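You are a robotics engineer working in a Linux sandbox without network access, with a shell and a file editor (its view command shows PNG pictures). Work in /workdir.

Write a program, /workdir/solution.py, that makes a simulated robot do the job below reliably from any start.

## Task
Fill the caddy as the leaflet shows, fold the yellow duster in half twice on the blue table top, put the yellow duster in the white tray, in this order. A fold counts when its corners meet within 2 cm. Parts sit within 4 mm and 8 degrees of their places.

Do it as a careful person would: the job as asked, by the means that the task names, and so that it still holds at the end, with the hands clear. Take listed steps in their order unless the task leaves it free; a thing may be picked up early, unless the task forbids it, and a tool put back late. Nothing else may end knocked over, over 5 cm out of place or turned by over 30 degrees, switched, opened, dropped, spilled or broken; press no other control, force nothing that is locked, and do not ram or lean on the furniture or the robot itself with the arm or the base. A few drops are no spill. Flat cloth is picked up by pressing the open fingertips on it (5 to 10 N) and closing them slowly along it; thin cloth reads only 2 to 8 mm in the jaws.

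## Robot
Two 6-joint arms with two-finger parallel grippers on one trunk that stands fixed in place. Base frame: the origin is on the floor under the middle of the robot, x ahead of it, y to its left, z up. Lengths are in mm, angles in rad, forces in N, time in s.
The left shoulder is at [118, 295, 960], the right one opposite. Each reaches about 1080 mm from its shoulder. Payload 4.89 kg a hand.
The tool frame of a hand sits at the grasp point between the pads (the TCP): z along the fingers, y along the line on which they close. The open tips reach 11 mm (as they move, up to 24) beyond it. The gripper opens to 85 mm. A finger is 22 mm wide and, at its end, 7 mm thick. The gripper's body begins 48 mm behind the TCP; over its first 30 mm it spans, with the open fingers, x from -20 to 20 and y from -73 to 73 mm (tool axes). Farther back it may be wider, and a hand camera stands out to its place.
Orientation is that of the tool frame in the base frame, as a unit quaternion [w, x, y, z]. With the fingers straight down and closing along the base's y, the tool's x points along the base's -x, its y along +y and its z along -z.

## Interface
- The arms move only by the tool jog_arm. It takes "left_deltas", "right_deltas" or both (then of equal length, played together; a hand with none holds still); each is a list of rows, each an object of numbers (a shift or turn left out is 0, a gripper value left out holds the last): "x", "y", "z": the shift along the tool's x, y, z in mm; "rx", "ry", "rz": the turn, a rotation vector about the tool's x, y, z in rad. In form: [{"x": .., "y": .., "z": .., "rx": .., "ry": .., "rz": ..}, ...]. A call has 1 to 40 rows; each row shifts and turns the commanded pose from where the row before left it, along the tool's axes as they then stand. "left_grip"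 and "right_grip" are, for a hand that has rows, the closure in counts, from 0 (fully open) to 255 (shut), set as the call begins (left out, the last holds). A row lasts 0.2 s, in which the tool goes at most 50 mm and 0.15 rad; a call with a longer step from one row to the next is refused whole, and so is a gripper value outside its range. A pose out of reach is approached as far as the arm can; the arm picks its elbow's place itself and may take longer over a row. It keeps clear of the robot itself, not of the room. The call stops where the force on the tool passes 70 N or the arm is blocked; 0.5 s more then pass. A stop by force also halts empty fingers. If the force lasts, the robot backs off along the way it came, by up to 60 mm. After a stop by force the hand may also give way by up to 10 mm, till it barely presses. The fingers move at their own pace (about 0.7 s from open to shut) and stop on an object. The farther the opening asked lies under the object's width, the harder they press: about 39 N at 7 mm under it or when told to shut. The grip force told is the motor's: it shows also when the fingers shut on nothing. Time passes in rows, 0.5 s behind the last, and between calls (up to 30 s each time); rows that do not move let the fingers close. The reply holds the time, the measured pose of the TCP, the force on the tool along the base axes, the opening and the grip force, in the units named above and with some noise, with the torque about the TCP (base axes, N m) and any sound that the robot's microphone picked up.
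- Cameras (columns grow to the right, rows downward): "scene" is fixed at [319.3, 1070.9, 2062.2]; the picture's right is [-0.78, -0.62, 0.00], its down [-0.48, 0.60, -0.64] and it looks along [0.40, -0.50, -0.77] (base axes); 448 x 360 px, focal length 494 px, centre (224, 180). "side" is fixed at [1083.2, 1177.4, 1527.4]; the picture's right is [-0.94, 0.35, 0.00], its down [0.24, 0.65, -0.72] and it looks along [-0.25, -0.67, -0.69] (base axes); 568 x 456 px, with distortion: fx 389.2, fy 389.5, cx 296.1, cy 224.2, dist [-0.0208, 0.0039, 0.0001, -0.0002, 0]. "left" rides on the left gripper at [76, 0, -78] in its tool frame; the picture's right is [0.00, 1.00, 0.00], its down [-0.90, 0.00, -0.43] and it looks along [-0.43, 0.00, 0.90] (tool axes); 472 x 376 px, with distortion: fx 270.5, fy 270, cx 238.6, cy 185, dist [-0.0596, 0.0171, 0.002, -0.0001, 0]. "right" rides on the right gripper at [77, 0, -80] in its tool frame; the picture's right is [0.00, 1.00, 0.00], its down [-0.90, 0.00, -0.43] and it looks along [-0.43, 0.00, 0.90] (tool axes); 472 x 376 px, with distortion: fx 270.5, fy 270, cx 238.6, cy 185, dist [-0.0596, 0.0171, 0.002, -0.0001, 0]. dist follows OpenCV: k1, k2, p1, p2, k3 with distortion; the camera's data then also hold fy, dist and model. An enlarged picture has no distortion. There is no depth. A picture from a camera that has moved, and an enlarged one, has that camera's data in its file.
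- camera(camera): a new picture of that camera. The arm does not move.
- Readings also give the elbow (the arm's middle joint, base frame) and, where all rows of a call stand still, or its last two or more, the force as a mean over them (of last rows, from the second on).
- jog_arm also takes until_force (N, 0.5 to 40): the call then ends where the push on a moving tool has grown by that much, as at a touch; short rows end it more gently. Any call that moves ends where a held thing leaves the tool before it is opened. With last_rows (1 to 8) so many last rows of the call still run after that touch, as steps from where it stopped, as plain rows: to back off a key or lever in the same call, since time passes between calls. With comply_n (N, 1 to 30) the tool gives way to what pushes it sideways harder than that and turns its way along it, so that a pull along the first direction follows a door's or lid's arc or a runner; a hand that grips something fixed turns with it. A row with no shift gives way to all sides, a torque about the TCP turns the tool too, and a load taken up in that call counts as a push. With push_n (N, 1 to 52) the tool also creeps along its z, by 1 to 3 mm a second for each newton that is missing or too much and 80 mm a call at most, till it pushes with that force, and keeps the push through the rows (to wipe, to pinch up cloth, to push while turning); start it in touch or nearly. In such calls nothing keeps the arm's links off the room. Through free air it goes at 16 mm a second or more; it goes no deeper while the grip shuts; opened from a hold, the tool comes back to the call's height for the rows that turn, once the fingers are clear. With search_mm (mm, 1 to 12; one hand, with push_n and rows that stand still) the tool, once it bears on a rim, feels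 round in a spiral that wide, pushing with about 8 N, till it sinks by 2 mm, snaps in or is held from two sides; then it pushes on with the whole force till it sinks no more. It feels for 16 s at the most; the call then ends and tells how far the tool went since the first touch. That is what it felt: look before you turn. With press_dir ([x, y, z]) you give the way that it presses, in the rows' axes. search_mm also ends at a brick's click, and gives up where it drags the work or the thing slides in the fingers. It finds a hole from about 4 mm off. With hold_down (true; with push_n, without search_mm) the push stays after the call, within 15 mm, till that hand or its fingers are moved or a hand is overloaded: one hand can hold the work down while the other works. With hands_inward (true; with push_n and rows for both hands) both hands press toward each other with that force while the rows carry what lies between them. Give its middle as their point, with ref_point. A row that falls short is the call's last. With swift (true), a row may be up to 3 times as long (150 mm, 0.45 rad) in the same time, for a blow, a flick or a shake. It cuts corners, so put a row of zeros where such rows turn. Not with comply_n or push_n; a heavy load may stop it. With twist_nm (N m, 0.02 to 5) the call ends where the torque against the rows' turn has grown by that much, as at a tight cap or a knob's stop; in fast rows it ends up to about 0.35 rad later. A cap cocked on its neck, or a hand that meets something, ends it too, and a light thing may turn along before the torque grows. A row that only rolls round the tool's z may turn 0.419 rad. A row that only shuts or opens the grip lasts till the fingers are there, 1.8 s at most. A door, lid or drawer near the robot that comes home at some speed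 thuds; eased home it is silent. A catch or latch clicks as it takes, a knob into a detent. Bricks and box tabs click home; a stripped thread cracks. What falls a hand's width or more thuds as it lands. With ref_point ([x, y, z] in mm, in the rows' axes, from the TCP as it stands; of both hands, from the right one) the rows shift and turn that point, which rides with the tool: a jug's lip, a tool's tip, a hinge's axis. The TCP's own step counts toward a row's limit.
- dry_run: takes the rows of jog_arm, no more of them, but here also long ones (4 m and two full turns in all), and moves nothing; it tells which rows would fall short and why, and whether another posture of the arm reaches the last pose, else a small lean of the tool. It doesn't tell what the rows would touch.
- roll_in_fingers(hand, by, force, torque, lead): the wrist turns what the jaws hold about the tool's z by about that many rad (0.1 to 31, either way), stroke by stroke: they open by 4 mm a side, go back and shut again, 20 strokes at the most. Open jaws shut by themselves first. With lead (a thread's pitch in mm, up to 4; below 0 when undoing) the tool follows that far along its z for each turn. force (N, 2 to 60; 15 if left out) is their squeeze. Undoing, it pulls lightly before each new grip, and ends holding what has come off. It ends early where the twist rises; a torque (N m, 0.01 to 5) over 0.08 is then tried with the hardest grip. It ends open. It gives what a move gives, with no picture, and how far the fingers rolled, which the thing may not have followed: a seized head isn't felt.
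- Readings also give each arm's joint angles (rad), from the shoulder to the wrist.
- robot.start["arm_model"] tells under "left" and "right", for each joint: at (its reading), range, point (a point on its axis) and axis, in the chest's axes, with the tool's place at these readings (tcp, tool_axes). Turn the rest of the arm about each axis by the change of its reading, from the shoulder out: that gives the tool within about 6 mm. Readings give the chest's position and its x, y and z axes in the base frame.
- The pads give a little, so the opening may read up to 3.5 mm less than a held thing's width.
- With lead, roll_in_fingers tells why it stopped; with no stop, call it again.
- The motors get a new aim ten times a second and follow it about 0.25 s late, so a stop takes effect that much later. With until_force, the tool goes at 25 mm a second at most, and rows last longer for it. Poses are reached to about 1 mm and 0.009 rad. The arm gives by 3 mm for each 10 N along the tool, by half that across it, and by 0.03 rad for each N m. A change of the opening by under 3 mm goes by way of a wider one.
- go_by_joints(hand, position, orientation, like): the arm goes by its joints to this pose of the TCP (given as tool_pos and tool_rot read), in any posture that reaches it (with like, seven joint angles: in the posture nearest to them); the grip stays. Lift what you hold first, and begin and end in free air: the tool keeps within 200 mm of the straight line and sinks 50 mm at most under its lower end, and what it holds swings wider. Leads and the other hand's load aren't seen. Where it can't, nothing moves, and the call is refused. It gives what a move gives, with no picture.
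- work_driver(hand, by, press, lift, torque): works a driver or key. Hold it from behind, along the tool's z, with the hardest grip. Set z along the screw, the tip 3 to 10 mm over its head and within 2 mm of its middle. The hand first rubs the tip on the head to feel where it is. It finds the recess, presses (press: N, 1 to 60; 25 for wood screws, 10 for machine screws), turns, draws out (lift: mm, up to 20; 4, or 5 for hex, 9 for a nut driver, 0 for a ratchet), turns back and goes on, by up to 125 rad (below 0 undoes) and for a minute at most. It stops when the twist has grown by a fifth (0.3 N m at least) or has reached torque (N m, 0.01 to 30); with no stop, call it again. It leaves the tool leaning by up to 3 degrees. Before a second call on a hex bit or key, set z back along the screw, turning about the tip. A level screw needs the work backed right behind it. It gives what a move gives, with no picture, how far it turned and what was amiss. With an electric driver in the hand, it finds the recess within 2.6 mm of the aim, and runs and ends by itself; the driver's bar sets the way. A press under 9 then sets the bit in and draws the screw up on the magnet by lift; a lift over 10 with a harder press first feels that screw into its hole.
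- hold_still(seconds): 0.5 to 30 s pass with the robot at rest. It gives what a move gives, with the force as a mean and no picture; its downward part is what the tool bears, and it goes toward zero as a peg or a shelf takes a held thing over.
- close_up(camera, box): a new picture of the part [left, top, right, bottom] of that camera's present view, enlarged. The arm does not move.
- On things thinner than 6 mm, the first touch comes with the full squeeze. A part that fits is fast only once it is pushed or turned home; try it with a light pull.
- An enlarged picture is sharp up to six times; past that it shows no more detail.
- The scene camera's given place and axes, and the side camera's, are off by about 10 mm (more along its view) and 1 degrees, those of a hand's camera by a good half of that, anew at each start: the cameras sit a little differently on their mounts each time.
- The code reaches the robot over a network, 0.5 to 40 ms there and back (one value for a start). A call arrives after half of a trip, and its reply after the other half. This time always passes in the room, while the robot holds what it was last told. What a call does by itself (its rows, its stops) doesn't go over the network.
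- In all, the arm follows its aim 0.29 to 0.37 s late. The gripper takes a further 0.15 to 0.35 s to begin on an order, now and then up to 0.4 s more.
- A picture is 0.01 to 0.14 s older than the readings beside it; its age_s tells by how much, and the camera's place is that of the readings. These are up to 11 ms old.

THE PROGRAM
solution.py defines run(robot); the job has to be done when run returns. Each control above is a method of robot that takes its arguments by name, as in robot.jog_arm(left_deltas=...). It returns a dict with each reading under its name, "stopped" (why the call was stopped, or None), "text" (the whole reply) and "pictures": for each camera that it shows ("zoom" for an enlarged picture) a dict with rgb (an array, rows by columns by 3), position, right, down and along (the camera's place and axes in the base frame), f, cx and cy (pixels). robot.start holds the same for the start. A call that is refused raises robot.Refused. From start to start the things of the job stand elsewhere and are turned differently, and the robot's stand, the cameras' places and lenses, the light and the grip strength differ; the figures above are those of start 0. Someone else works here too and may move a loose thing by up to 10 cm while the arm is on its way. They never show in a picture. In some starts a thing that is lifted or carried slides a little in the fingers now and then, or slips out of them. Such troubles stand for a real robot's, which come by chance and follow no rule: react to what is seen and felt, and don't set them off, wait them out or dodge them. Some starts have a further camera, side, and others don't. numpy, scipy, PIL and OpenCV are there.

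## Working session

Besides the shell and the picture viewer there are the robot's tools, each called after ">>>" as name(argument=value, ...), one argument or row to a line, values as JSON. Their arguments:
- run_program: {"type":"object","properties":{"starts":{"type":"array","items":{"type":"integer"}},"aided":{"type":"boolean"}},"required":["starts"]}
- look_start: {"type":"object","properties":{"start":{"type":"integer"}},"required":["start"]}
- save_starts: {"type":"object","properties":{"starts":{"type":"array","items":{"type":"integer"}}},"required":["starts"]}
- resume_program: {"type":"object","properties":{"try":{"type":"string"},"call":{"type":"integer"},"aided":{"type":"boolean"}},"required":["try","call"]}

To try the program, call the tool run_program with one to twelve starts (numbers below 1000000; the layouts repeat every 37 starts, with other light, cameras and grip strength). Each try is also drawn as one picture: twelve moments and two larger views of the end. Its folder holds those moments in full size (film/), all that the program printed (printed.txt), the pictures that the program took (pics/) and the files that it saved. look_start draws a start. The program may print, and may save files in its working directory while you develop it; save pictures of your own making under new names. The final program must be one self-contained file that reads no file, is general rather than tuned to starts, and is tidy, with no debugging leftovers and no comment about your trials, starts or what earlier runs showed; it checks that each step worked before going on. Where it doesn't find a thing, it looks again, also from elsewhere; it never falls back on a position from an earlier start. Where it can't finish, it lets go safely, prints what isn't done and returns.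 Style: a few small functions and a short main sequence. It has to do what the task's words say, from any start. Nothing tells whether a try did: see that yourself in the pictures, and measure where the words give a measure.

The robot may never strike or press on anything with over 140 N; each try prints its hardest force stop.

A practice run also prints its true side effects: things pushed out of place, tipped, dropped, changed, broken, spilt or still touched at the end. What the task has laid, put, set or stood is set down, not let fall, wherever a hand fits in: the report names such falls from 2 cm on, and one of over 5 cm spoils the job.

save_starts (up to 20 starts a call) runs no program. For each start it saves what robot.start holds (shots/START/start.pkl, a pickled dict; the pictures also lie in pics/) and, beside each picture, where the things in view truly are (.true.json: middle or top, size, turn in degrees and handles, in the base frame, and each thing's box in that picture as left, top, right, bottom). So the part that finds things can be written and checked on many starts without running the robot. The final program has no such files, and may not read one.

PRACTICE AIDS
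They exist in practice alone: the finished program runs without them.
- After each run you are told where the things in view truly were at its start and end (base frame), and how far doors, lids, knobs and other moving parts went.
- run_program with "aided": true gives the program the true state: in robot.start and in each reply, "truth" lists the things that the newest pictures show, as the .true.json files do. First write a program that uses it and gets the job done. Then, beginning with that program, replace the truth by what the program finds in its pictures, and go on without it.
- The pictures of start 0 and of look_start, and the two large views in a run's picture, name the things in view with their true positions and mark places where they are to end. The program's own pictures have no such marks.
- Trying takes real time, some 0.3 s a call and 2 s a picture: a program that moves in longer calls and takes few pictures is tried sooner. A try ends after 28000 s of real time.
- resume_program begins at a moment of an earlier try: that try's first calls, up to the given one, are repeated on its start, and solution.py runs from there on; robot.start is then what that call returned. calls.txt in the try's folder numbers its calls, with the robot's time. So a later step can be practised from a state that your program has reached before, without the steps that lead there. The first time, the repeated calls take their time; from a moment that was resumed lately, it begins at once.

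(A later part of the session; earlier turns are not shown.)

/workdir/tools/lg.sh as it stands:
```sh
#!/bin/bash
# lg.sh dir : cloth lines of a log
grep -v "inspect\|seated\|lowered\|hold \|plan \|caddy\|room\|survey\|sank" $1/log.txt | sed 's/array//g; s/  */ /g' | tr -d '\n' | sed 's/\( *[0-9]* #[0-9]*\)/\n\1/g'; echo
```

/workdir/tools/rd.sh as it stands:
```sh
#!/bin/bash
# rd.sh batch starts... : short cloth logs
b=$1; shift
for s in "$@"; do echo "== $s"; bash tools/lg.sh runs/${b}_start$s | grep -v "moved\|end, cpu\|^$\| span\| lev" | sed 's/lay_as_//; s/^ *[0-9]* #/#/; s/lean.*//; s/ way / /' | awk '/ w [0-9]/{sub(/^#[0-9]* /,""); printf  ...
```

```bash
cd /workdir; bash tools/rd.sh 038 15 34 28 | grep -v -e hanging -e pinched -e ' lev' | cut -c1-190; python3 tools/folds.py 038; cat tools/folds.py
```

```text
== 15
#52 variant 2 (70, 70) tray_trailer
#59 SEE 0.24 [167. 216.] rag 54 [-110,-35,1 -65,-102,23 -234,-64,1 -221,29,1]
#60 triangle lr [-221,16 -73,-97] [24,107 -262,-179]  w 2.5/34 1.6/34
#82 SEE 0.48 [311. 318.] rag 212 TRI [-278,107,2 -260,-188,26 -259,107,4 42,104,7]
#83 sheet lr [-274,78 -255,-180] [60,94 60,-166]  w 2.3/12 2.3/34
#106 SEE 0.80 [273. 341.] rag 19 [55,88,25 82,-149,2 -252,-133,1 -239,102,8] [295 240 334 235]
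#107 sheet lr [52,79 -229,98] [60,105 60,-177] 
#109 !! a move fell short
#118 SEE 0.80 [273. 342.] rag 19 [55,88,25 82,-149,2 -252,-133,1 -239,102,8] [295 240 334 235]
#119 sheet lr [51,79 -229,98] [60,105 60,-177] 
#121 !! a move fell short
#130 SEE 0.80 [272. 342.] rag 19 [55,88,25 82,-149,2 -252,-133,1 -239,102,8] [295 240 334 235]
#131 sheet lr [51,79 -228,98] [60,105 60,-177] 
#133 !! a move fell short
#142 SEE 0.80 [272. 342.] rag 20 [55,88,25 82,-149,2 -252,-133,1 -239,102,8] [295 240 334 235]
#143 sheet lr [52,79 -230,98] [60,105 60,-177] 
#145 !! a move fell short
== 34
#52 variant 1 (52, 56) tray_corner
#59 SEE 0.24 [167. 216.] rag 53 [-109,-33,1 -64,-100,23 -233,-62,1 -220,31,1]
#60 triangle lr [-220,15 -72,-97] [24,103 -262,-183]  w 2.2/21 2.1/24
#82 SEE 0.50 [322. 327.] rag 222 TRI [-259,98,1 -256,-208,1 -281,122,1 38,87,14]
#83 sheet lr [26,81 -251,120] [60,90 60,-170] 
#91 weak 2.5/10
#92 weak 6.9/0 w 3.0/24 2.3/20
#109 SEE 0.89 [312. 333.] rag 15 [-268,106,1 -242,-229,1 31,-197,5 24,115,10] [292 336 275 312]
#110 sheet lr [-257,81 -239,-206] [60,101 60,-181]  w 2.1/24 2.7/24
#132 SEE 1.02 [335. 335.] rag 7 F0 [41,128,14 34,-202,14 -287,-204,1 -281,129,1] [322 330 321 333]
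#133 pat_corners l [-275,-192] [-273,-190] 
#138 pat_corners l [30,-188] [29,-187] 
#143 pat_corners l [30,113] [28,111] 
#148 pat_corners l [-272,113] [-271,111] 
#159 SEE 1.02 [335. 338.] rag 4 F0 [48,129,9 38,-205,16 -287,-204,1 -283,130,1] [331 334 325 334]
#160 fold lr [22,-39 -264,-39] [-125,107 -125,-187] 
#168 weak 3.0/4 2.8/9
#169 weak 6.0/0 7.3/0 w 2.5/24 2.4/18
#177 laid [-264,127,11 -265,129,1 -258,-207,2 -269,-197,1] GAPS 10 14 tips [-125,107,10 -125,-186,14]
#187 SEE 0.49 [165. 337.] rag 7 [-261,125,11 -263,126,1 -259,-211,2 -271,-201,1] GAPS 10 15
#188 fold lr [-130,-44 -242,-42] [-125,18 -125,-98]  w 3.4/25 4.1/24
#203 laid [-262,-118,15 -265,-119,4 -264,-114,2 -253,-119,3] SPREAD 15 tips [-124,18,18 -126,-99,15]
#213 SEE 0.25 [166. 168.] rag 7 F2 [-263,-118,14 -266,-119,4 -265,-113,2 -254,-119,4] SPREAD 13
#216 tray [-72,-440,22] corners in it [[-345, -146], [-344, -149], [-350, -147], [-342, -137]]
#217 tray_corner l [-245,-99] [-121,-504] 
#227 !! the fingers took [2.3] mm of the duster
#237 SEE 0.25 [166. 168.] rag 8 F2 [-261,-115,10 -259,-111,3 -259,-107,3 -253,-117,3] SPREAD 11
#240 tray [-76,-440,22] corners in it [[-140, 347], [-138, 351], [-137, 355], [-133, 344]]
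#241 tray_corner l [-248,-101] [-124,-504] 
#246 weak 5.2/5
#247 weak 6.9/1 w 4.3/25
#253 at rim [-18,-348,137 -16,-349,128 -20,-345,127 -9,-354,130] SPREAD 14 tips [-9,-352,118]
#255 laid [-133,-497,40 -132,-499,31 -137,-496,31 -125,-504,34] SPREAD 14 tips [-126,-505,22]
#265 SEE 0.27 [174. 176.] rag 10 [-158,-534,11 -153,-531,5 -153,-526,5 -140,-534,6] SPREAD 18
#268 tray [-72,-440,22] corners in it [[-97, -82], [-92, -80], [-91, -75], [-79, -84]]
== 28
#52 variant 1 (70, 70) tray_corner
#59 SEE 0.24 [167. 216.] rag 52 [-110,-35,1 -65,-100,23 -234,-63,1 -220,30,1]
#60 triangle rl [-72,-98 -221,15] [24,-183 -262,103]  w 1.6/38 1.9/38
#82 SEE 0.48 [302. 322.] rag 208 TRI [-258,-197,1 42,-185,14 -270,-185,3 -244,97,1]
#83 sheet rl [31,-179 -228,-194] [-65,-170 -65,90]  w 1.5/38 2.9/39
#101 slide r [-175,-40] [-50,-40] 
#116 SEE 0.45 [295. 319.] rag 206 [9,102,25 39,-190,2 70,131,5 -201,58,19]
#117 triangle rl [30,-179 -213,86] [24,-183 -262,103]  w 1.8/39 2.7/38
#139 SEE 0.31 [164. 423.] rag 100 [-149,-42,1 31,-193,13 -196,-131,1 -251,73,12]
#140 triangle rl [34,-192 -259,81] [24,-183 -262,103]  w 1.6/39 3.8/38
#162 SEE 0.31 [165. 422.] rag 104 [-197,-58,1 13,-189,3 -214,-111,1 -251,96,13]
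#163 triangle rl [3,-185 -265,106] [24,-183 -262,103]  w 2.0/38 3.7/38
#185 SEE 0.31 [169. 425.] rag 113 [-200,-127,1 22,-190,1 -228,-117,1 -252,89,12]
#186 triangle rl [10,-188 -267,97] [24,-183 -262,103]  w 2.0/37 3.4/38
#208 SEE 0.32 [169. 424.] rag 111 [-197,-126,1 24,-180,1 -229,-112,1 -256,91,17]
#209 triangle rl [20,-177 -271,97] [24,-183 -262,103]  w 1.6/38 3.6/37
#231 SEE 0.33 [178. 420.] rag 123 [-200,-133,1 27,-180,1 -243,-113,1 -247,92,15]
#232 triangle rl [23,-179 -259,95] [24,-183 -262,103]  w 1.4/38 4.0/39
#254 SEE 0.44 [218. 414.] rag 149 TRI [-211,-159,1 5,-193,1 -258,-148,1 -209,126,8]
038_10 F1 o52  |L w10.0 off -4 len327 top-under: hang-22 long-20 out -8 z17/ 1 |R w2.3 off +5 len331 top-under: hang +3 long +1 out -3 z 2/ 1
038_10 F2 o56  w3.6(open) 3.4 off-0 -0 lean+15 | Au,Bu,Bt,At before long -2,2,4,-4 out 1,0,9,-11 | hang -5,19,-3,-11 long -7,19,-2,-10 out 5,-19,13,2 z 1,11,2,18 SPREAD 39
038_12 F1 o52  |L w2.7 off -0 len327 top-under: hang+19 long+24 out-29 z 9/ 1 |R w2.7 off -2 len336 top-under: hang-23 long-21 out+23 z 6/ 1
038_12 F2 o56  w10.0(open) 5.3 off-0 -0 lean-22 | Au,Bu,Bt,At before long -14,14,-11,11 out 6,-18,17,-4 | hang -31,21,23,-13 long -27,16,21,-10 out 38,-45,-30,37 z 1,-14,-16,5 SPREAD 95
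038_17 F1 o52  |L w2.9 off +3 len330 top-under: hang +3 long +8 out -1 z 6/ 1 |R w3.3 off -2 len329 top-under: hang +2 long -4 out -1 z13/ 1
038_17 F2 o56  w3.6(open) 3.3 off-1 -1 lean-23 | Au,Bu,Bt,At before long -1,1,0,0 out 6,-2,0,-4 | hang -4,13,-1,-8 long -12,11,0,1 out 8,-9,1,0 z 1,3,3,17 SPREAD 28
038_18 F1 o52  |L w2.2 off +0 len332 top-under: hang +7 long +6 out-14 z 2/ 1 |R w3.1 off -3 len335 top-under: hang-23 long-23 out+13 z 8/ 1
038_20 F1 o52  |L w2.5 off +0 len325 top-under: hang+13 long+13 out-27 z12/ 1 |R w3.0 off -0 len332 top-under: hang +1 long +4 out +9 z 2/ 1
038_20 F2 o56  w2.8(open) 3.2 off-4 -4 lean+7 | Au,Bu,Bt,At before long 5,-5,14,-14 out -1,-4,-4,9 | hang -7,17,21,-32 long -9,20,22,-33 out 23,-42,-22,41 z 5,3,1,12 SPREAD 98
038_22 F1 o70  |L w2.3 off +5 len325 top-under: hang+16 long-21 out+10 z11/ 1 |R w3.3 off -5 len333 top-under: hang +2 long +0 out-13 z 3/ 2
038_22 F2 o71  w5.0(open) 3.9 off-4 -4 lean+7 | Au,Bu,Bt,At before long -6,6,-4,4 out 2,3,8,-13 | hang -6,11,-11,5 long -11,6,-4,10 out 4,2,9,-14 z 1,1,3,13 SPREAD 30
038_34 F1 o52  |L w2.5 off +1 len334 top-under: hang +5 long -2 out -1 z11/ 1 |R w2.4 off +2 len334 top-under: hang+13 long+12 out-10 z 1/ 2
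038_34 F2 o56  w4.1(open) 3.3 off-1 -1 lean+22 | Au,Bu,Bt,At before long -5,5,0,0 out 1,-11,6,4 | hang -5,3,2,0 long -8,3,4,1 out 2,-4,2,1 z 4,2,4,14 SPREAD 13
038_6 F1 o71  |L w2.7 off -2 len323 top-under: hang +1 long+10 out -6 z 1/ 1 |R w2.5 off -1 len332 top-under: hang +3 long -3 out +3 z 7/ 1
038_6 F2 o70  w4.3(open) 4.0 off-1 -1 lean-29 | Au,Bu,Bt,At before long -3,3,-1,1 out 5,-4,1,-2 | hang -8,4,4,0 long -12,2,4,5 out 7,1,-4,-4 z 1,1,2,13 SPREAD 23
038_7 F1 o70  |L w2.5 off +3 len323 top-under: hang +4 long -5 out +3 z 6/ 1 |R w3.8 off +0 len328 top-under: hang -1 long -4 out -7 z 8/ 1
038_7 F2 o69  w3.9(open) 3.2 off+5 +5 lean+32 | Au,Bu,Bt,At before long 2,-2,4,-4 out 12,17,-13,-16 | hang -3,1,8,-6 long -4,3,7,-6 out -6,-1,3,4 z 1,8,12,13 SPREAD 18
"""folds.py batch...: per fold: pinch centring, readings, per-corner offsets (long +, outward +)"""
import sys,re; sys.path.insert(0,'/workdir/tools')
from calls import *
def corners(r,T):
    for t in r.get('truth') or []:
        if t['name']=='yellow duster' and t.get('own_corners'): return local(T,np.array(t['own_corners'],float))
def tips(r,T):
    out=[]
    for a in ('left','right'):
        P=pose(r[a+'_tool_pos'],Rotation.from_quat(np.roll(r[a+'_tool_rot'],-1)).as_rotvec()); out.append((local(T,carry(P,[finger_tip(r[a+'_grip_width'])*Z])[0]),T[:3,:3].T@P[:3,2],r[a+'_grip_width']))
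    return out
for b in sys.argv[1:]:
  for d in sorted(glob.glob(f'/workdir/runs/{b}_start*')):
    R=records(d); T=table_of(R); L=open(d+'/log.txt').read().split('\n'); top=None
    for i,l in enumerate(L):
        m=re.search(r'#(\d+) +way fold ',l)
        if not m: continue
        c=int(m.group(1)); nxt=[x for x in L[i+1:] if 'SEE' in x or '!!' in x]
        if not nxt or '!!' in nxt[0]: continue
        e=int(re.search(r'#(\d+)',nxt[0]).group(1))
        C0=next(x for x in (corners(R[k][2],T) for k in range(c,0,-1)) if x is not None); C1=next(x for x in (corners(R[k][2],T) for k in range(e,0,-1)) if x is not None)
        k0=next(k for k in range(c,e) if R[k][1].get('left_grip')==255); kr=next(k for k in range(k0+1,e) if 150<R[k][1].get('left_grip',255)<200)
        op=R[k0-1][2]['left_grip_width']; P0=np.array([t[0] for t in tips(R[k0-1][2],T)]); E=tips(next(R[k][2] for k in range(kr-1,0,-1) if R[k][0]=='jog_arm'),T); P1=np.array([t[0] for t in E])
        u=unit((P0[0]-P0[1])*[1,1,0]); n=np.cross(u,Z); v=unit((P1[0]-P1[1])*[1,1,0]); f=np.cross(v,Z)   # n -> f (forward side = underside)
        under=(C0-P0.mean(0))@n>0; two=np.sort(norm(C0[:,None]-C0)[np.triu_indices(4,1)])[1]<70
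        lng=-(C1-P1.mean(0))@f; lat=(C1-P1.mean(0))@v
        hang=[corners(R[k][2],T) for k in range(k0,kr) if R[k][0]=='camera']; H=hang[1][:,2] if len(hang)>2 and hang[1] is not None else np.zeros(4)
        s=''
        if not two:
            top=~under; left=(C0-P0.mean(0))@u>0
            for h,side in ((0,left),(1,~left)):
                if (side&under).sum()!=1 or (side&~under).sum()!=1: continue
                a,bb=np.flatnonzero(side&~under)[0],np.flatnonzero(side&under)[0]; sg=1-2*h
                s+=' |%s w%.1f off%+3.0f len%3.0f top-under: hang%+3.0f long%+3.0f out%+3.0f z%2.0f/%2.0f'%('LR'[h],E[h][2],(P0[h]-C0[side].mean(0))@n,norm(C0[a]-C0[bb]),H[bb]-H[a],lng[a]-lng[bb],sg*(lat[a]-lat[bb]),C1[a,2],C1[bb,2])
        elif top is not None:
            o=[np.flatnonzero(q)[0] for q in (top&under,~top&under,~top&~under,top&~under) if q.any()]
            off=[(p-C0.mean(0))@n for p in P0]; sg=np.sign(lat.mean()); h=int(sg<0)
            fm=lambda x:','.join('%d'%round(y) for y in x[o]-x.mean())
            s=' w%.1f(open) %.1f off%+.0f %+.0f lean%+.0f | Au,Bu,Bt,At before long %s out %s | hang %s long %s out %s z %s SPREAD %d'%(E[h][2],E[1-h][2],off[h],off[1-h],np.degrees(np.arcsin(-E[h][1]@f)),fm(np.abs((C0-C0.mean(0))@n)),fm(sg*(C0-C0.mean(0))@u),fm(-H),fm(lng),fm(sg*lat),','.join('%d'%z for z in C1[o,2]),norm(C1[:,None]-C1).max())
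        print(d[-12:].split('/')[-1].replace('_start','_'),'F%d'%(1+two),'o%d'%op,s)
```

```bash
cd /workdir; cat src/30_view.py src/50_room.py; cat tools/plan_test.py
```

```text
# ---------------------------------------------------------------- pictures

CAMERA_AT = np.array([76.5, 0, -79])
CLEAR_SIGHT = unit([-0.23, 0, 1])


TABLE_TINT = np.array([0.81, 1, 1.21])

# Ranges of hue in degrees, of saturation and of brightness
COLOURS = {
    "table": (195, 228, 0.17, 0.5, 35, 999), "wood": (27, 52, 0.25, 0.7, 70, 999), "yellow": (33, 64, 0.66, 1, 45, 999),
    "blue": (208, 245, 0.5, 1, 25, 999), "red": (-12, 12, 0.55, 1, 45, 999), "black": (-60, 300, 0, 1, 0, 52),
    "white": (-60, 300, 0, 0.2, 85, 999), "pink": (-55, -4, 0.28, 1, 40, 999), "orange": (6, 27, 0.5, 1, 40, 999),
    "brass": (26, 110, 0.12, 1, 15, 999), "bristle": (8, 65, 0.45, 1, 15, 999), "brown": (0, 34, 0.2, 1, 0, 999),
}


class View:
    """A picture without distortion, with the pose of its camera."""

    def __init__(self, picture, arm=None, in_the_way=()):
        rgb, self.f, self.centre = picture["rgb"], picture["f"], np.array([picture["cx"], picture["cy"]])
        if "dist" in picture:
            lens = lambda fy: np.array([[self.f, 0, self.centre[0]], [0, fy, self.centre[1]], [0, 0, 1]])
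            rgb = cv2.undistort(rgb, lens(picture["fy"]), np.array(picture["dist"], float), None, lens(self.f))
        self.rgb, self.size, self.arm = rgb.astype(np.float32), np.array(rgb.shape[1::-1]), arm
        self.told = frame(np.array(picture["position"]), np.array(picture["right"]), np.array(picture["along"]))
        self.clear, self.balance = np.ones(rgb.shape[:2], np.float32), None
        for ball in in_the_way:
            if local(self.camera, ball)[2] > 0:
                self.clear[self.outline(ball[None], 100 / self.pixel_size(ball))] = 0
        if arm:
            for finger in finger_points(arm.opening):
                for piece in (finger[:, 2] > -28, (finger[:, 2] < -20) & (finger[:, 2] > -45)):
                    self.clear[self.outline(carry(arm.pose, finger[piece]), self.f / 40)] = 0
        self.sort_colours()

    def sort_colours(self):
        """Take out the colour cast, as the blue table shows it, and mark the pixels of each colour."""
        rgb = cv2.GaussianBlur(self.rgb, (0, 0), 0.7)
        owner = self.arm or self
        if owner.balance is None:
            tints = rgb[(rgb[..., 1] > 60) & (self.clear > 0)]
            tints = tints[np.argsort(tints[:, 2] / (tints[:, 0] + 1))][int(0.92 * len(tints)):]
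            owner.balance = TABLE_TINT / np.median(tints / tints[:, 1:2], axis=0)
        hsv = cv2.cvtColor(rgb * owner.balance.astype(np.float32), cv2.COLOR_RGB2HSV)
        hsv[..., 0] = (hsv[..., 0] + 60) % 360 - 60
        self.shows = {name: cv2.inRange(hsv, np.float32(r[::2]), np.float32(r[1::2])) > 0 for name, r in COLOURS.items()}

    @property
    def camera(self):
        return self.told @ self.arm.mount_error if self.arm else self.told

    def project(self, points):
        lens = np.array([[self.f, 0, self.centre[0], 0], [0, self.f, self.centre[1], 0], [0, 0, 1, 0]])
        matrix = np.float32(lens @ np.linalg.inv(self.camera))
        p = matrix[:, :3] @ np.float32(points).reshape(-1, 3).T + matrix[:, 3:]
        return (p[:2] / np.maximum(p[2], 1e-3)).T.reshape(np.shape(points)[:-1] + (2,))

    def on_plane(self, pixels, height):
        """Where the pixels' rays meet the level plane at this height."""
        rays = np.insert((pixels - self.centre) / self.f, 2, 1, axis=-1) @ self.camera[:3, :3].T
        return at(self.camera) + rays * (height - at(self.camera)[2]) / rays[..., 2:]

    def pixel_size(self, point):
        return norm(point - at(self.camera)) / self.f

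    def outline(self, points, margin=0):
        """The pixels within the points' convex outline, grown by a margin in pixels."""
        mask = np.zeros(self.rgb.shape[:2], np.uint8)
        hull = cv2.convexHull(np.clip(self.project(points), -9999, 9999).round().astype(np.int32))
        cv2.fillConvexPoly(mask, hull, 1)
        return cv2.distanceTransform(1 - mask, cv2.DIST_L2, 3) <= margin

    def without(self, solids):
        """The same picture, with the outlines of these solids left out."""
        view = copy.copy(self)
        for corners in solids:
            view.clear = view.clear * ~self.outline(corners, 1)
        return view


def sample(image, pixels):
    """The image's values at fractional pixels; zero outside of it."""
    flat = np.clip(pixels, -9, 9999).reshape(-1, 2).astype(np.float32)
    padded = np.resize(flat, (len(flat) // 1024 + 1, 1024, 2))
    values = cv2.remap(np.asarray(image, np.float32), padded, None, cv2.INTER_LINEAR)
    return values.reshape((-1,) + image.shape[2:])[:len(flat)].reshape(pixels.shape[:-1] + image.shape[2:])


def snap(arm, target=None, width=None):
    """A picture from the hand camera; with a target, enlarged to about this width round it."""
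    arm.readings.update(arm.robot.hold_still(seconds=0.5))
    if target is None:
        return View(arm.robot.camera(camera=arm.name)["pictures"][arm.name], arm)
    lens = arm.lens
    camera = arm.pose @ arm.camera_in_tool @ arm.mount_error
    p, size = local(camera, target), np.array(lens["rgb"].shape[1::-1])
    middle = np.array([lens["cx"], lens["cy"]]) + lens["f"] * p[:2] / p[2]
    half = size * np.clip(lens["f"] * width / p[2] / size[1], 1 / 6, 1) / 2
    middle = np.clip(middle, half, size - half)
    box = np.clip(np.r_[middle - half, middle + half], 0, np.r_[size, size])
    return View(arm.robot.close_up(camera=arm.name, box=box.tolist())["pictures"]["zoom"], arm)


def sight_pose(eye, target, yaw):
    """The tool pose that has the camera at eye and the target clear of the fingers in its picture."""
    upright = frame(np.zeros(3), -heading(np.float64(yaw)), -Z)
    now, wanted = upright[:3, :3] @ CLEAR_SIGHT, unit(target - eye)
    swing = unit(np.cross(now, wanted)) * np.arccos(np.clip(now @ wanted, -1, 1))
    return pose(eye, swing) @ upright @ pose(-CAMERA_AT)


# ---------------------------------------------------------------- the table and the big things on it

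TABLE_HEIGHT = 740
TABLE_HALF, BOARD_HALF, TRAY_HALF = np.array([305, 595]), np.array([150, 110]), np.array([110, 110])
BOARD_HEIGHT, TRAY_HEIGHT = 9, 22


class Chart:
    """Square cells on a level rectangle round a pose."""

    def __init__(self, T, half, cell):
        self.pose, self.cell, self.count = T, cell, np.ceil(np.divide(half, cell)).astype(int)
        self.shape = tuple(2 * self.count + 1)
        self.own = grid(*(cell * np.arange(-n, n + 1) for n in self.count), [0]).reshape(self.shape + (3,))
        self.points = carry(T, self.own)

    def read(self, image, points):
        return sample(image, (local(self.pose, points)[..., :2] / self.cell + self.count)[..., ::-1])

    def share(self, views, image_of):
        """For each cell, the mean of the views' images there, and the number of views that see it."""
        total = seen = 0
        for view in views:
            pixels = view.project(self.points)
            total, seen = total + sample(image_of(view) * view.clear, pixels), seen + sample(view.clear, pixels)
        return total / np.maximum(seen, 0.01), seen

    def best_match(self, evidence, pattern, radius, yaws):
        """The pose at which a pattern, a function of points in its own frame, agrees best with the evidence."""
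        patch = Chart(np.eye(4), (radius, radius), self.cell).own
        found = []
        for yaw in yaws:
            kernel = pattern(local(pose(turn=yaw * Z), patch)).astype(np.float32)
            match = cv2.filter2D(np.float32(evidence), -1, kernel / np.abs(kernel).sum(), borderType=cv2.BORDER_CONSTANT)
            found.append((match.max(), yaw, np.unravel_index(match.argmax(), match.shape)))
        quality, yaw, cell = max(found)
        return self.pose @ pose(self.own[cell], yaw * Z), quality


def outside(points, half):
    """How far points lie outside of a rectangle round the origin; negative inside."""
    return np.max(np.abs(points[..., :2]) - half, axis=-1)


def find_rectangle(views, colour, half, chart):
    """The pose of a rectangle of this colour on the chart, and how well it matches."""
    def pattern(points):
        distance = outside(points, half) / chart.cell
        return np.interp(distance, (-0.5, 0.5, 4, 5), (1, -0.5, -0.5, 0))

    share, _ = chart.share(views, lambda view: view.shows[colour])
    return chart.best_match(share, pattern, norm(half) + 5 * chart.cell, np.radians(np.arange(-90, 90, 2)))


def locate(views, colour, half, chart):
    """The pose of a level rectangle of this colour, fitted to its edges."""
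    T, match = find_rectangle(views, colour, half, chart)
    if match < 0.2:
        raise Trouble(f"no {colour} rectangle was found")
    outline = Shape((0, *half, colour), (0.01, *half, colour))
    return fit_edges(outline, facing_away(T), views, (20, 20, 12, 6, 3), (9, 9, 0, 0, 0, 0.03))[0]


def facing_away(T):
    """The same level rectangle, with its x axis pointing away from the robot."""
    return T if axis(T, 0) @ at(T) > 0 else T @ pose(turn=np.pi * Z)


def blobs(mask):
    """The mask's connected pieces, largest first."""
    labels, _ = ndimage.label(mask)
    return (labels == k + 1 for k in np.argsort(-np.bincount(labels.ravel())[1:]))


def box(T, half, depth):
    """The corners of a box whose top is centred on T."""
    return carry(T, grid([-half[0], half[0]], [-half[1], half[1]], [0, -depth]))


def depth_in(mask):
    """For each cell of the mask, the distance in cells to the nearest cell outside of it."""
    return cv2.distanceTransform(np.uint8(mask), cv2.DIST_L2, 5)


def wide_pieces(mask, radius):
    """What is wider than twice the radius in the mask, with its corners."""
    core = depth_in(mask) > radius
    return ndimage.binary_propagation(core, mask=mask & (depth_in(~core) < 3 * radius))


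def duster_pixels(view):
    yellow = ndimage.binary_fill_holes(view.shows["yellow"] & (view.clear > 0))
    return wide_pieces(yellow, 22 / view.pixel_size(view.on_plane(view.centre, TABLE_HEIGHT)))


def find_caddy(view, table):
    """The pose of the caddy's top, told by its dark holes, and how well they match."""
    rims = cKDTree(CADDY.points)

    def pattern(points):
        distance, k = rims.query(points)
        return np.clip(dot(points - CADDY.points[k], CADDY.outward[k]) / 2, -1, 1) * (distance < 7)

    chart = Chart(shifted(table, (BOARD_HEIGHT + CADDY.height) * Z), TABLE_HALF, 2)
    red, _ = chart.share([view], lambda view: view.rgb[..., 0])
    warm, _ = chart.share([view], lambda view: view.shows["wood"] | view.shows["orange"])
    contrast = (red - ndimage.gaussian_filter(red, 6)) * (ndimage.uniform_filter(warm, 9) > 0.6)
    return chart.best_match(contrast, pattern, 110, np.radians(np.arange(-180, 180, 4)))


class Room:
    """Where the table and the big things on it are."""

    def __init__(self, table):
        self.table, self.chart, self.fine = table, Chart(table, TABLE_HALF + 100, 4), Chart(table, TABLE_HALF + 100, 1.2)
        self.board = self.caddy = self.tray = self.bay = None
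        self.clutter = self.duster = np.zeros(self.chart.shape, bool)

    def on(self, points, *things):
        """Whether the points lie over one of these things."""
        halves = {"table": TABLE_HALF, "board": BOARD_HALF, "caddy": CADDY.half, "tray": TRAY_HALF}
        return np.any([outside(local(getattr(self, name), points), halves[name]) < 0 for name in things], axis=0)

    def ground(self, points):
        """The height of the table, the board or the caddy under the points."""
        heights = np.full(points.shape[:-1], at(self.table)[2])
        for name in ("board", "caddy"):
            heights[self.on(points, name)] = at(getattr(self, name))[2]
        return heights

    def map_duster(self, views):
        share, seen = self.chart.share(views, duster_pixels)
        self.duster = np.where(seen > 0.5, share > 0.6, self.duster) & self.on(self.chart.points, "table")

    def map_clutter(self, views):
        """Mark all else that hides the table top; the wall behind counts too."""
        points = self.chart.points
        hidden = self.chart.share(views, lambda view: view.shows["table"])[0] < 0.3
        hidden &= self.on(points, "table") | (self.chart.own[..., 0] > 0)
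        known = ndimage.binary_dilation(self.on(points, "board", "tray") | self.duster, iterations=4)
        self.clutter = wide_pieces(hidden & ~known, 35 / self.chart.cell)

    def weigh(self, view):
        """Note for each colour how much each pixel speaks for a part of that colour."""
        seen = view.on_plane(grid(*map(np.arange, view.size)).reshape(*view.size, 2).swapaxes(0, 1), at(self.table)[2])
        caddy = view.outline(box(self.caddy, CADDY.half, CADDY.height), 2)
        wood = view.shows["wood"] & (caddy | view.outline(box(self.board, BOARD_HALF, BOARD_HEIGHT), 2))
        free = (view.clear > 0) & ~(caddy & view.shows["brown"])
        bare = free & (outside(local(self.table, seen), TABLE_HALF) < -10)
        bare &= self.chart.read(self.clutter | self.duster, seen) == 0
        bare &= ~view.outline(box(self.tray, TRAY_HALF, TRAY_HEIGHT), 3)
        bare &= ~ndimage.binary_dilation(duster_pixels(view), iterations=2)
        bare &= np.abs(outside(local(self.board, seen), BOARD_HALF + 4)) > 6 * view.shows["black"] - 1
        against = np.where(view.shows["table"], -1, np.where(wood, -0.5, -0.2)) * bare
        view.evidence = {colour: np.float32(np.where(shows & ~wood, free if colour in ("pink", "blue") else bare, against))
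                         for colour, shows in view.shows.items()}
import sys,time; sys.path.insert(0,'/workdir/tools')
from data import *
from truth import truth
S=build(['/workdir/dev.py','/workdir/lab0.py','/workdir/exp.py']); use(S,globals())
import builtins; print=builtins.print
for name in ('pinch','follow','let_loose','draw_out','park','touch_down','jog','move','lift_clear','where','travel','log'): setattr(S,name,lambda *a,**k:None)
S.Arm.go=lambda *a,**k:None; S.can_move=lambda p:True
last={}
e0=S.easiest
def easiest(sky,ch):
    t=time.time(); p,w=e0(sky,ch); last['w']=w; last['p']=p
    last['txt']=last.get('txt','')+' | %s %s>%s %s'%(''.join(a.name[0] for a in p),tf(w[0]),tf(w[-1]),[int(np.degrees(np.arccos(-q[:,2,2].clip(-1,1))).max()) for q in p.values()])
    return p,w
S.easiest=easiest
def poly(P):
    P=carry(room.table,np.c_[np.array(P,float)[:,:2],np.full(len(P),2)])
    if cv2.contourArea(np.float32(P[:,:2]),True)<0: P=P[::-1]
    return Duster(ndimage.gaussian_filter1d(np.concatenate([spaced(a,b,1.1) for a,b in zip(P,np.roll(P,-1,0))]),1,axis=0,mode='wrap'))
H=[(-221,31),(-160,26),(-140,10),(-100,20),(-78,22),(-70,10),(-66,-70),(-85,-80),(-62,-100),(-115,-100),(-180,-135),(-200,-133),(-265,-100),(-268,-85),(-260,-65),(-225,-15),(-236,-10)]
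for lay in map(int,sys.argv[2:]) if sys.argv[2:] else range(37):
    st=pickle.load(open(f'shots/{lay}/start.pkl','rb')); T=truth(lay)
    if 'white tray inside' not in T: print(lay,'no tray'); continue
    rd=dict(st); arms=[Arm(types.SimpleNamespace(start=st),n,rd) for n in ('left','right')]
    t=T['blue table top']; room=Room(facing_away(pose(t['top'],np.radians(t['yaw']+90)*Z)))
    room.board,room.caddy=room.table@pose((-110,270,9)),room.table@pose((-32,270,31))
    t=T['white tray inside']; room.tray=pose(np.add(t['top'],18*Z),np.radians(t['yaw'])*Z); own=room.chart.own
    room.clutter=(outside(own-(175,360,0),(95,150))<0)|(norm(own-(175,-30,0))<100)|(own[...,0]>305)
    arms=sorted(arms,key=lambda a:norm(a.shoulder-at(room.table)))
    tf=lambda p:str(local(room.table,np.asarray(p)[...,:3])[...,:2].round().astype(int).tolist()).replace(' ','').replace('],[',' ').replace('[[','').replace(']]','')
    for p in PARTS: p.pose=hole_of(room.caddy,p)
    room.bay=find_bay(room); sky=Skyline(room,PARTS); y=local(room.table,at(room.bay))[1]; t0=time.time(); last['txt']=''
    def tr(f,*a):
        try: f(*a); return True
        except Trouble as e: last['txt']+=' | FAIL '+f.__name__
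    s=arms[0].side; inl=lambda L,P:local(room.table,carry(L,np.c_[np.array(P,float),np.zeros(len(P))]))
    sq=poly([(-285,y-164),(43,y-164),(43,y+164),(-285,y+164)]); W=sys.argv[1]
    if 'T' in W: tr(spread_out,arms,room,sky,poly(H))
    if '1' in W:
        tr(spread_out,arms,room,sky,poly(inl(diagonal(room,-s),[(8,-220),(8,205),(-12,222),(-228,6)])))
    if '2' in W:
        tr(lay_as_sheet,arms,room,sky,edge_holds(room,sq))
    if 'P' in W: tr(pat_corners,arms[0],room,sky,sq)
    S.true_corners=lambda:carry(room.table,[(-280,y-84*s,0)]*4)
    if 'F' in W: tr(fold,arms,room,sky,sq); x=local(room.table,last['w'][-1][0,:3])[0]; tr(fold,arms,room,sky,poly([(x+12,y-164),(x+12,y+164),(x-152,y+164),(x-152,y-164)]))
    st=poly([(-280,y-84),(-112,y-84),(-112,y+84),(-280,y+84)]); S.see_duster=lambda *a:poly(inl(S.G.stand,[(-84,-84),(84,-84),(84,84),(-84,84)]))
    S.G.closed=axis(room.bay,0)
    for c,f in zip('abc',('tray_turned','tray_corner','tray_trailer')):
        S.G.closed=axis(room.bay,0); c in W and tr(getattr(S,f),arms,room,sky,st)
    print(lay,arms[0].name[0],'y%d'%y,'%.0fs'%(time.time()-t0),last['txt'].replace('FAIL lay_as_sheet','-'))
```

```bash
cd /workdir; cat tools/ed.py tools/cases.py tools/rd.sh; cat src/80_caddy.py; grep -n "def spaced" -A4 src/40_shapes.py; ls runs | tail -15
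```

```text
def sub(f,a,b,n=1):
    f='/workdir/'+f; s=open(f).read(); assert a in s,(f,a); open(f,'w').write(s.replace(a,b) if n==0 else s.replace(a,b,n))
def between(f,a,b,new):
    f='/workdir/'+f; s=open(f).read(); i=s.index(a); j=s.index(b,i+1) if b else len(s); open(f,'w').write(s[:i]+new+s[j:])
"""Case(S, dir): room and arm after explore (cached), views and truth at any call."""
import sys,os; sys.path.insert(0,'/workdir/tools')
from replay import *
class Case:
    def __init__(s,S,d,fresh=False):
        s.S,s.d=S,trydir(d); s.name=s.d.split('start')[-1]; s.R=records(s.d); f=s.d+'/room.pkl'
        rb=Replay(s.d); s.readings=dict(rb.start); arms=[S.Arm(rb,n,s.readings) for n in ('left','right')]
        if fresh or not os.path.exists(f):
            table=S.find_table(rb,arms); main,helper=sorted(arms,key=lambda a:S.norm(a.shoulder-S.at(table))); S.park(helper)
            room=S.explore(main,table)
            pickle.dump((main.name,main.mount_error,main.balance,{k:v for k,v in room.__dict__.items() if k not in('chart','fine')}),open(f,'wb'))
        name,me,bal,rd=pickle.load(open(f,'rb'))
        s.arm,s.helper=arms if name=='left' else arms[::-1]; s.arm.mount_error,s.arm.balance=me,bal
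        s.room=S.Room(rd['table']); s.room.__dict__.update(rd)
    def goto(s,k):
        for n,kw,r in s.R[:k+1]: s.readings.update({a:b for a,b in r.items() if a!='pictures'})
    def view(s,k):
        s.goto(k); p=list(decode(s.R[k][2])['pictures'].values())[0]; return s.S.View(p,s.arm)
    def pictured(s,a,b): return [k for k in range(a,min(b+1,len(s.R))) if s.R[k][2].get('pictures')]
    def truth(s,k):
        T={}
        for n,kw,r in s.R[:k+1]:
            for t in r.get('truth') or []: T[t['name']]=t
        return T
    def log(s): return [(int(l.split('#')[1].split()[0]),l.split('#')[1].split(None,1)[1].strip()) for l in open(s.d+'/log.txt') if ' #' in l]
def part(S,word): return [p for p in S.PARTS if word in p.name][0]
#!/bin/bash
# rd.sh batch starts... : short cloth logs
b=$1; shift
for s in "$@"; do echo "== $s"; bash tools/lg.sh runs/${b}_start$s | grep -v "moved\|end, cpu\|^$\| span\| lev" | sed 's/lay_as_//; s/^ *[0-9]* #/#/; s/lean.*//; s/ way / /' | awk '/ w [0-9]/{sub(/^#[0-9]* /,""); printf " %s",$0; next} {printf "\n%s",$0} END{print ""}' | sed '/^$/d' | cut -c1-135; done


# ---------------------------------------------------------------- filling the caddy

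def pick(arm, room, part, plan, views):
    """Look once more from just above the part, then take it."""
    travel(arm, Skyline(room, PARTS), shifted(plan.start @ plan.hold, HOVER * Z), opening=plan.pick_opening)
    view = snap(arm, middle_of(part), 40 + part.shape.height)
    seen, edges = fit_edges(part.shape, plan.start, [view], (3, 2, 1.5), (2, 2, 0, 0, 0, 0.05))
    if edges < 0.35 or norm(at(seen) - at(plan.start)) > 3:
        raise Trouble(f"the {part.name} has moved")
    target = fit_edges(part.shape, plan.start, views + [view], (2, 1.5), FLAT)[0] @ plan.hold
    arm.settle_at(shifted(target, HOVER * Z))
    if arm.go(target, until_force=6) and at(arm.pose)[2] > at(target)[2] + 2:
        raise Trouble(f"the fingers met something on their way to the {part.name}")
    arm.settle_at(target)
    part.pose = None
    arm.grip(0)
    if abs(arm.opening + 1.5 - plan.width) > 4:
        raise Trouble(f"the fingers did not close on the {part.name}")


def seen_hold(arm, part, hold):
    """The tool's pose on the held part: as it was, unless the hand's camera clearly shows that the part has slid."""
    tool, pads = arm.pose, pose(10 * Z)
    held = tool @ np.linalg.inv(hold)
    view = snap(arm, middle_of(part, held), 25 + part.shape.height)
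    fits = []
    for drop, turn in grid([0, 4, 8, 12], [0, -0.12, 0.12]):
        slid = shifted(tool, -drop * Z) @ pads @ pose(turn=turn * Y) @ np.linalg.inv(hold @ pads)
        T, edges = fit_edges(part.shape, slid, [view], (3, 2, 1.5, 1, 1), (3, 0.3, 3, 0, 0.1, 0), tool[:3, :3])
        step = step_between(held @ hold @ pads, T @ hold @ pads)
        slide = norm(step[:3]) + 40 * norm(step[3:])
        fits.append((edges - 0.015 * slide + 0.05 * (slide < 5), edges, slide, T))
    _, edges, slide, T = max(fits, key=lambda fit: fit[0])
    return np.linalg.inv(T) @ tool if edges > 0.4 and slide > 8 else hold


def lower(arm, target):
    """Lower the hand gently to the target and a little beyond, till something bears."""
    arm.go(shifted(target, -8 * Z), speed=12, until_force=4)


def release(arm, part, plan):
    arm.grip(plan.place_opening)
    part.pose, part.leads = plan.goal, [plan.goal]
    arm.go(shifted(arm.pose, HOVER * Z), speed=100)


def carry_to(arm, room, part, plan, height):
    """Bring the held part to this height above its goal."""
    load = carry(np.linalg.inv(plan.hold), part.shape.skin[:400])
    travel(arm, Skyline(room, PARTS), shifted(plan.goal @ plan.hold, height * Z), load)
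    plan.hold = seen_hold(arm, part, plan.hold)


def insert(arm, room, part, plan):
    """Put the held part in its hole, feeling for the hole where the part bears on its rim."""
    goal_on_caddy = np.linalg.inv(room.caddy) @ plan.goal
    for _ in range(3):
        carry_to(arm, room, part, plan, CADDY.depth + 22)
        held = carry(arm.pose @ np.linalg.inv(plan.hold), part.shape.corners)
        track_caddy(room, [snap(arm).without([held])], room.caddy)
        plan.goal = room.caddy @ goal_on_caddy
        target = plan.goal @ plan.hold
        arm.settle_at(shifted(target, (CADDY.depth + 5) * Z))
        lower(arm, target)
        if 9 < at(arm.pose)[2] - at(target)[2] < CADDY.depth + 8:
            arm.grip(None, push_n=8, search_mm=3, press_dir=(-arm.pose[2, :3]).tolist())
        if at(arm.pose)[2] - at(target)[2] < 9:
            return release(arm, part, plan)
        arm.go(shifted(arm.pose, 20 * Z), speed=100)
    raise Trouble(f"the {part.name} does not go into its hole")


def in_its_hole(room, part):
    hole = hole_of(room.caddy, part)
    upright = abs(part.pose[2, 2]) > 0.99 and (part.pose[2, 2] > 0 or not part.shape.ends_differ)
    return upright and norm(middle_of(part) - middle_of(part, hole)) < 4


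def seen_seated(arm, room, part):
    """Whether the part is seen from two sides to sit in its hole."""
    views = [close_look(arm, room, part, (-100, side, 210)) for side in (-80, 80)]
    part.pose, edges = fit_edges(part.shape, part.pose, views, (5, 3, 2, 1.5), (2, 2, 1, 0.02, 0.02, 0.02), ground=room.ground)
    track_caddy(room, [view.without([carry(part.pose, part.shape.corners)]) for view in views], room.caddy)
    return edges > 0.5 and in_its_hole(room, part)


def put_aside(arm, room, part, views, away_from):
    """Stand the part on a free spot, or else lay it there with its top toward the robot; false if neither can be done."""
    spots = free_spots(room, [other for other in PARTS if other is not part], at(part.pose))
    spots = spots[norm(spots - away_from) > 110][:40:13]
    ways = [shifted(room.table, -at(room.table)) @ pose(turn=tilt * Y) @ pose(turn=turn * Z)
            for tilt, turn in grid([0, -np.pi / 2], [0] if part.shape.round else [0, np.pi / 2])]
    plans = (plan_transfer(arm, room, part, goal) for way in ways for goal in laid_down(room, part.shape, spots, way)[0])
    plan = next(filter(None, plans), None)
    if plan:
        pick(arm, room, part, plan, views)
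        carry_to(arm, room, part, plan, 22)
        lower(arm, plan.goal @ plan.hold)
        release(arm, part, plan)
    return plan is not None


def make_room(arm, room, part):
    """Move the loose part that stands nearest to this one out of the way; false if none is near or can be taken."""
    distance = lambda other: norm(middle_of(other) - middle_of(part))
    loose = [other for other in PARTS if other is not part and not other.placed and other.leads]
    return any(put_aside(arm, room, other, inspect(arm, room, other), middle_of(part))
               for other in sorted(loose, key=distance) if distance(other) < 90)


def advance(arm, room, part):
    """Put the part in its hole or, where that takes more than one grasp, get one step nearer to it."""
    views = inspect(arm, room, part)
    part.placed = in_its_hole(room, part)
    if part.placed:
        return
    plan = plan_transfer(arm, room, part, hole_of(room.caddy, part))
    if not plan or (plan.cost > 9 and part.pose[2, 2] < 0.7):
        if put_aside(arm, room, part, views, at(room.caddy)):
            return
    if plan:
        pick(arm, room, part, plan, views)
        insert(arm, room, part, plan)
        part.placed = seen_seated(arm, room, part)
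    elif not make_room(arm, room, part):
        raise Trouble(f"the {part.name} cannot be got at")


def let_go(arm, room):
    """Put what the hand still holds on a free spot, and raise the hand."""
    if arm.holds:
        arm.go(shifted(arm.pose, 30 * Z), speed=100)
        spot = free_spots(room, PARTS, at(arm.pose))[0]
        travel(arm, Skyline(room, PARTS), shifted(arm.pose, spot + 130 * Z - at(arm.pose)), grid([-30, 30], [-30, 30], [90]))
        arm.go(shifted(arm.pose, -130 * Z), speed=25, until_force=4)
    arm.grip(arm.opening + 10)
    arm.go(shifted(arm.pose, 60 * Z), speed=100)


def fill_caddy(arm, room):
    survey(arm, room)
    for part in PARTS:
        misses = 0
        for _ in range(8):
            try:
                advance(arm, room, part)
            except Trouble as trouble:
                print(trouble)
                misses += not part.leads
                let_go(arm, room)
                survey(arm, room, whole_table=misses % 2 == 0 and misses > 0)
            if part.placed:
                part.pose = hole_of(room.caddy, part)
                break
        else:
            print(f"the {part.name} is not in the caddy")
48:def spaced(a, b, spacing):
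49-    """Evenly spaced points between a and b."""
50-    count = max(1, round(norm(b - a) / spacing))
51-    return a + np.outer((np.arange(count) + 0.5) / count, b - a)
52-
037_start6
037_start7
037_start9
038_start10
038_start12
038_start15
038_start17
038_start18
038_start20
038_start22
038_start28
038_start34
038_start4
038_start6
038_start7
```

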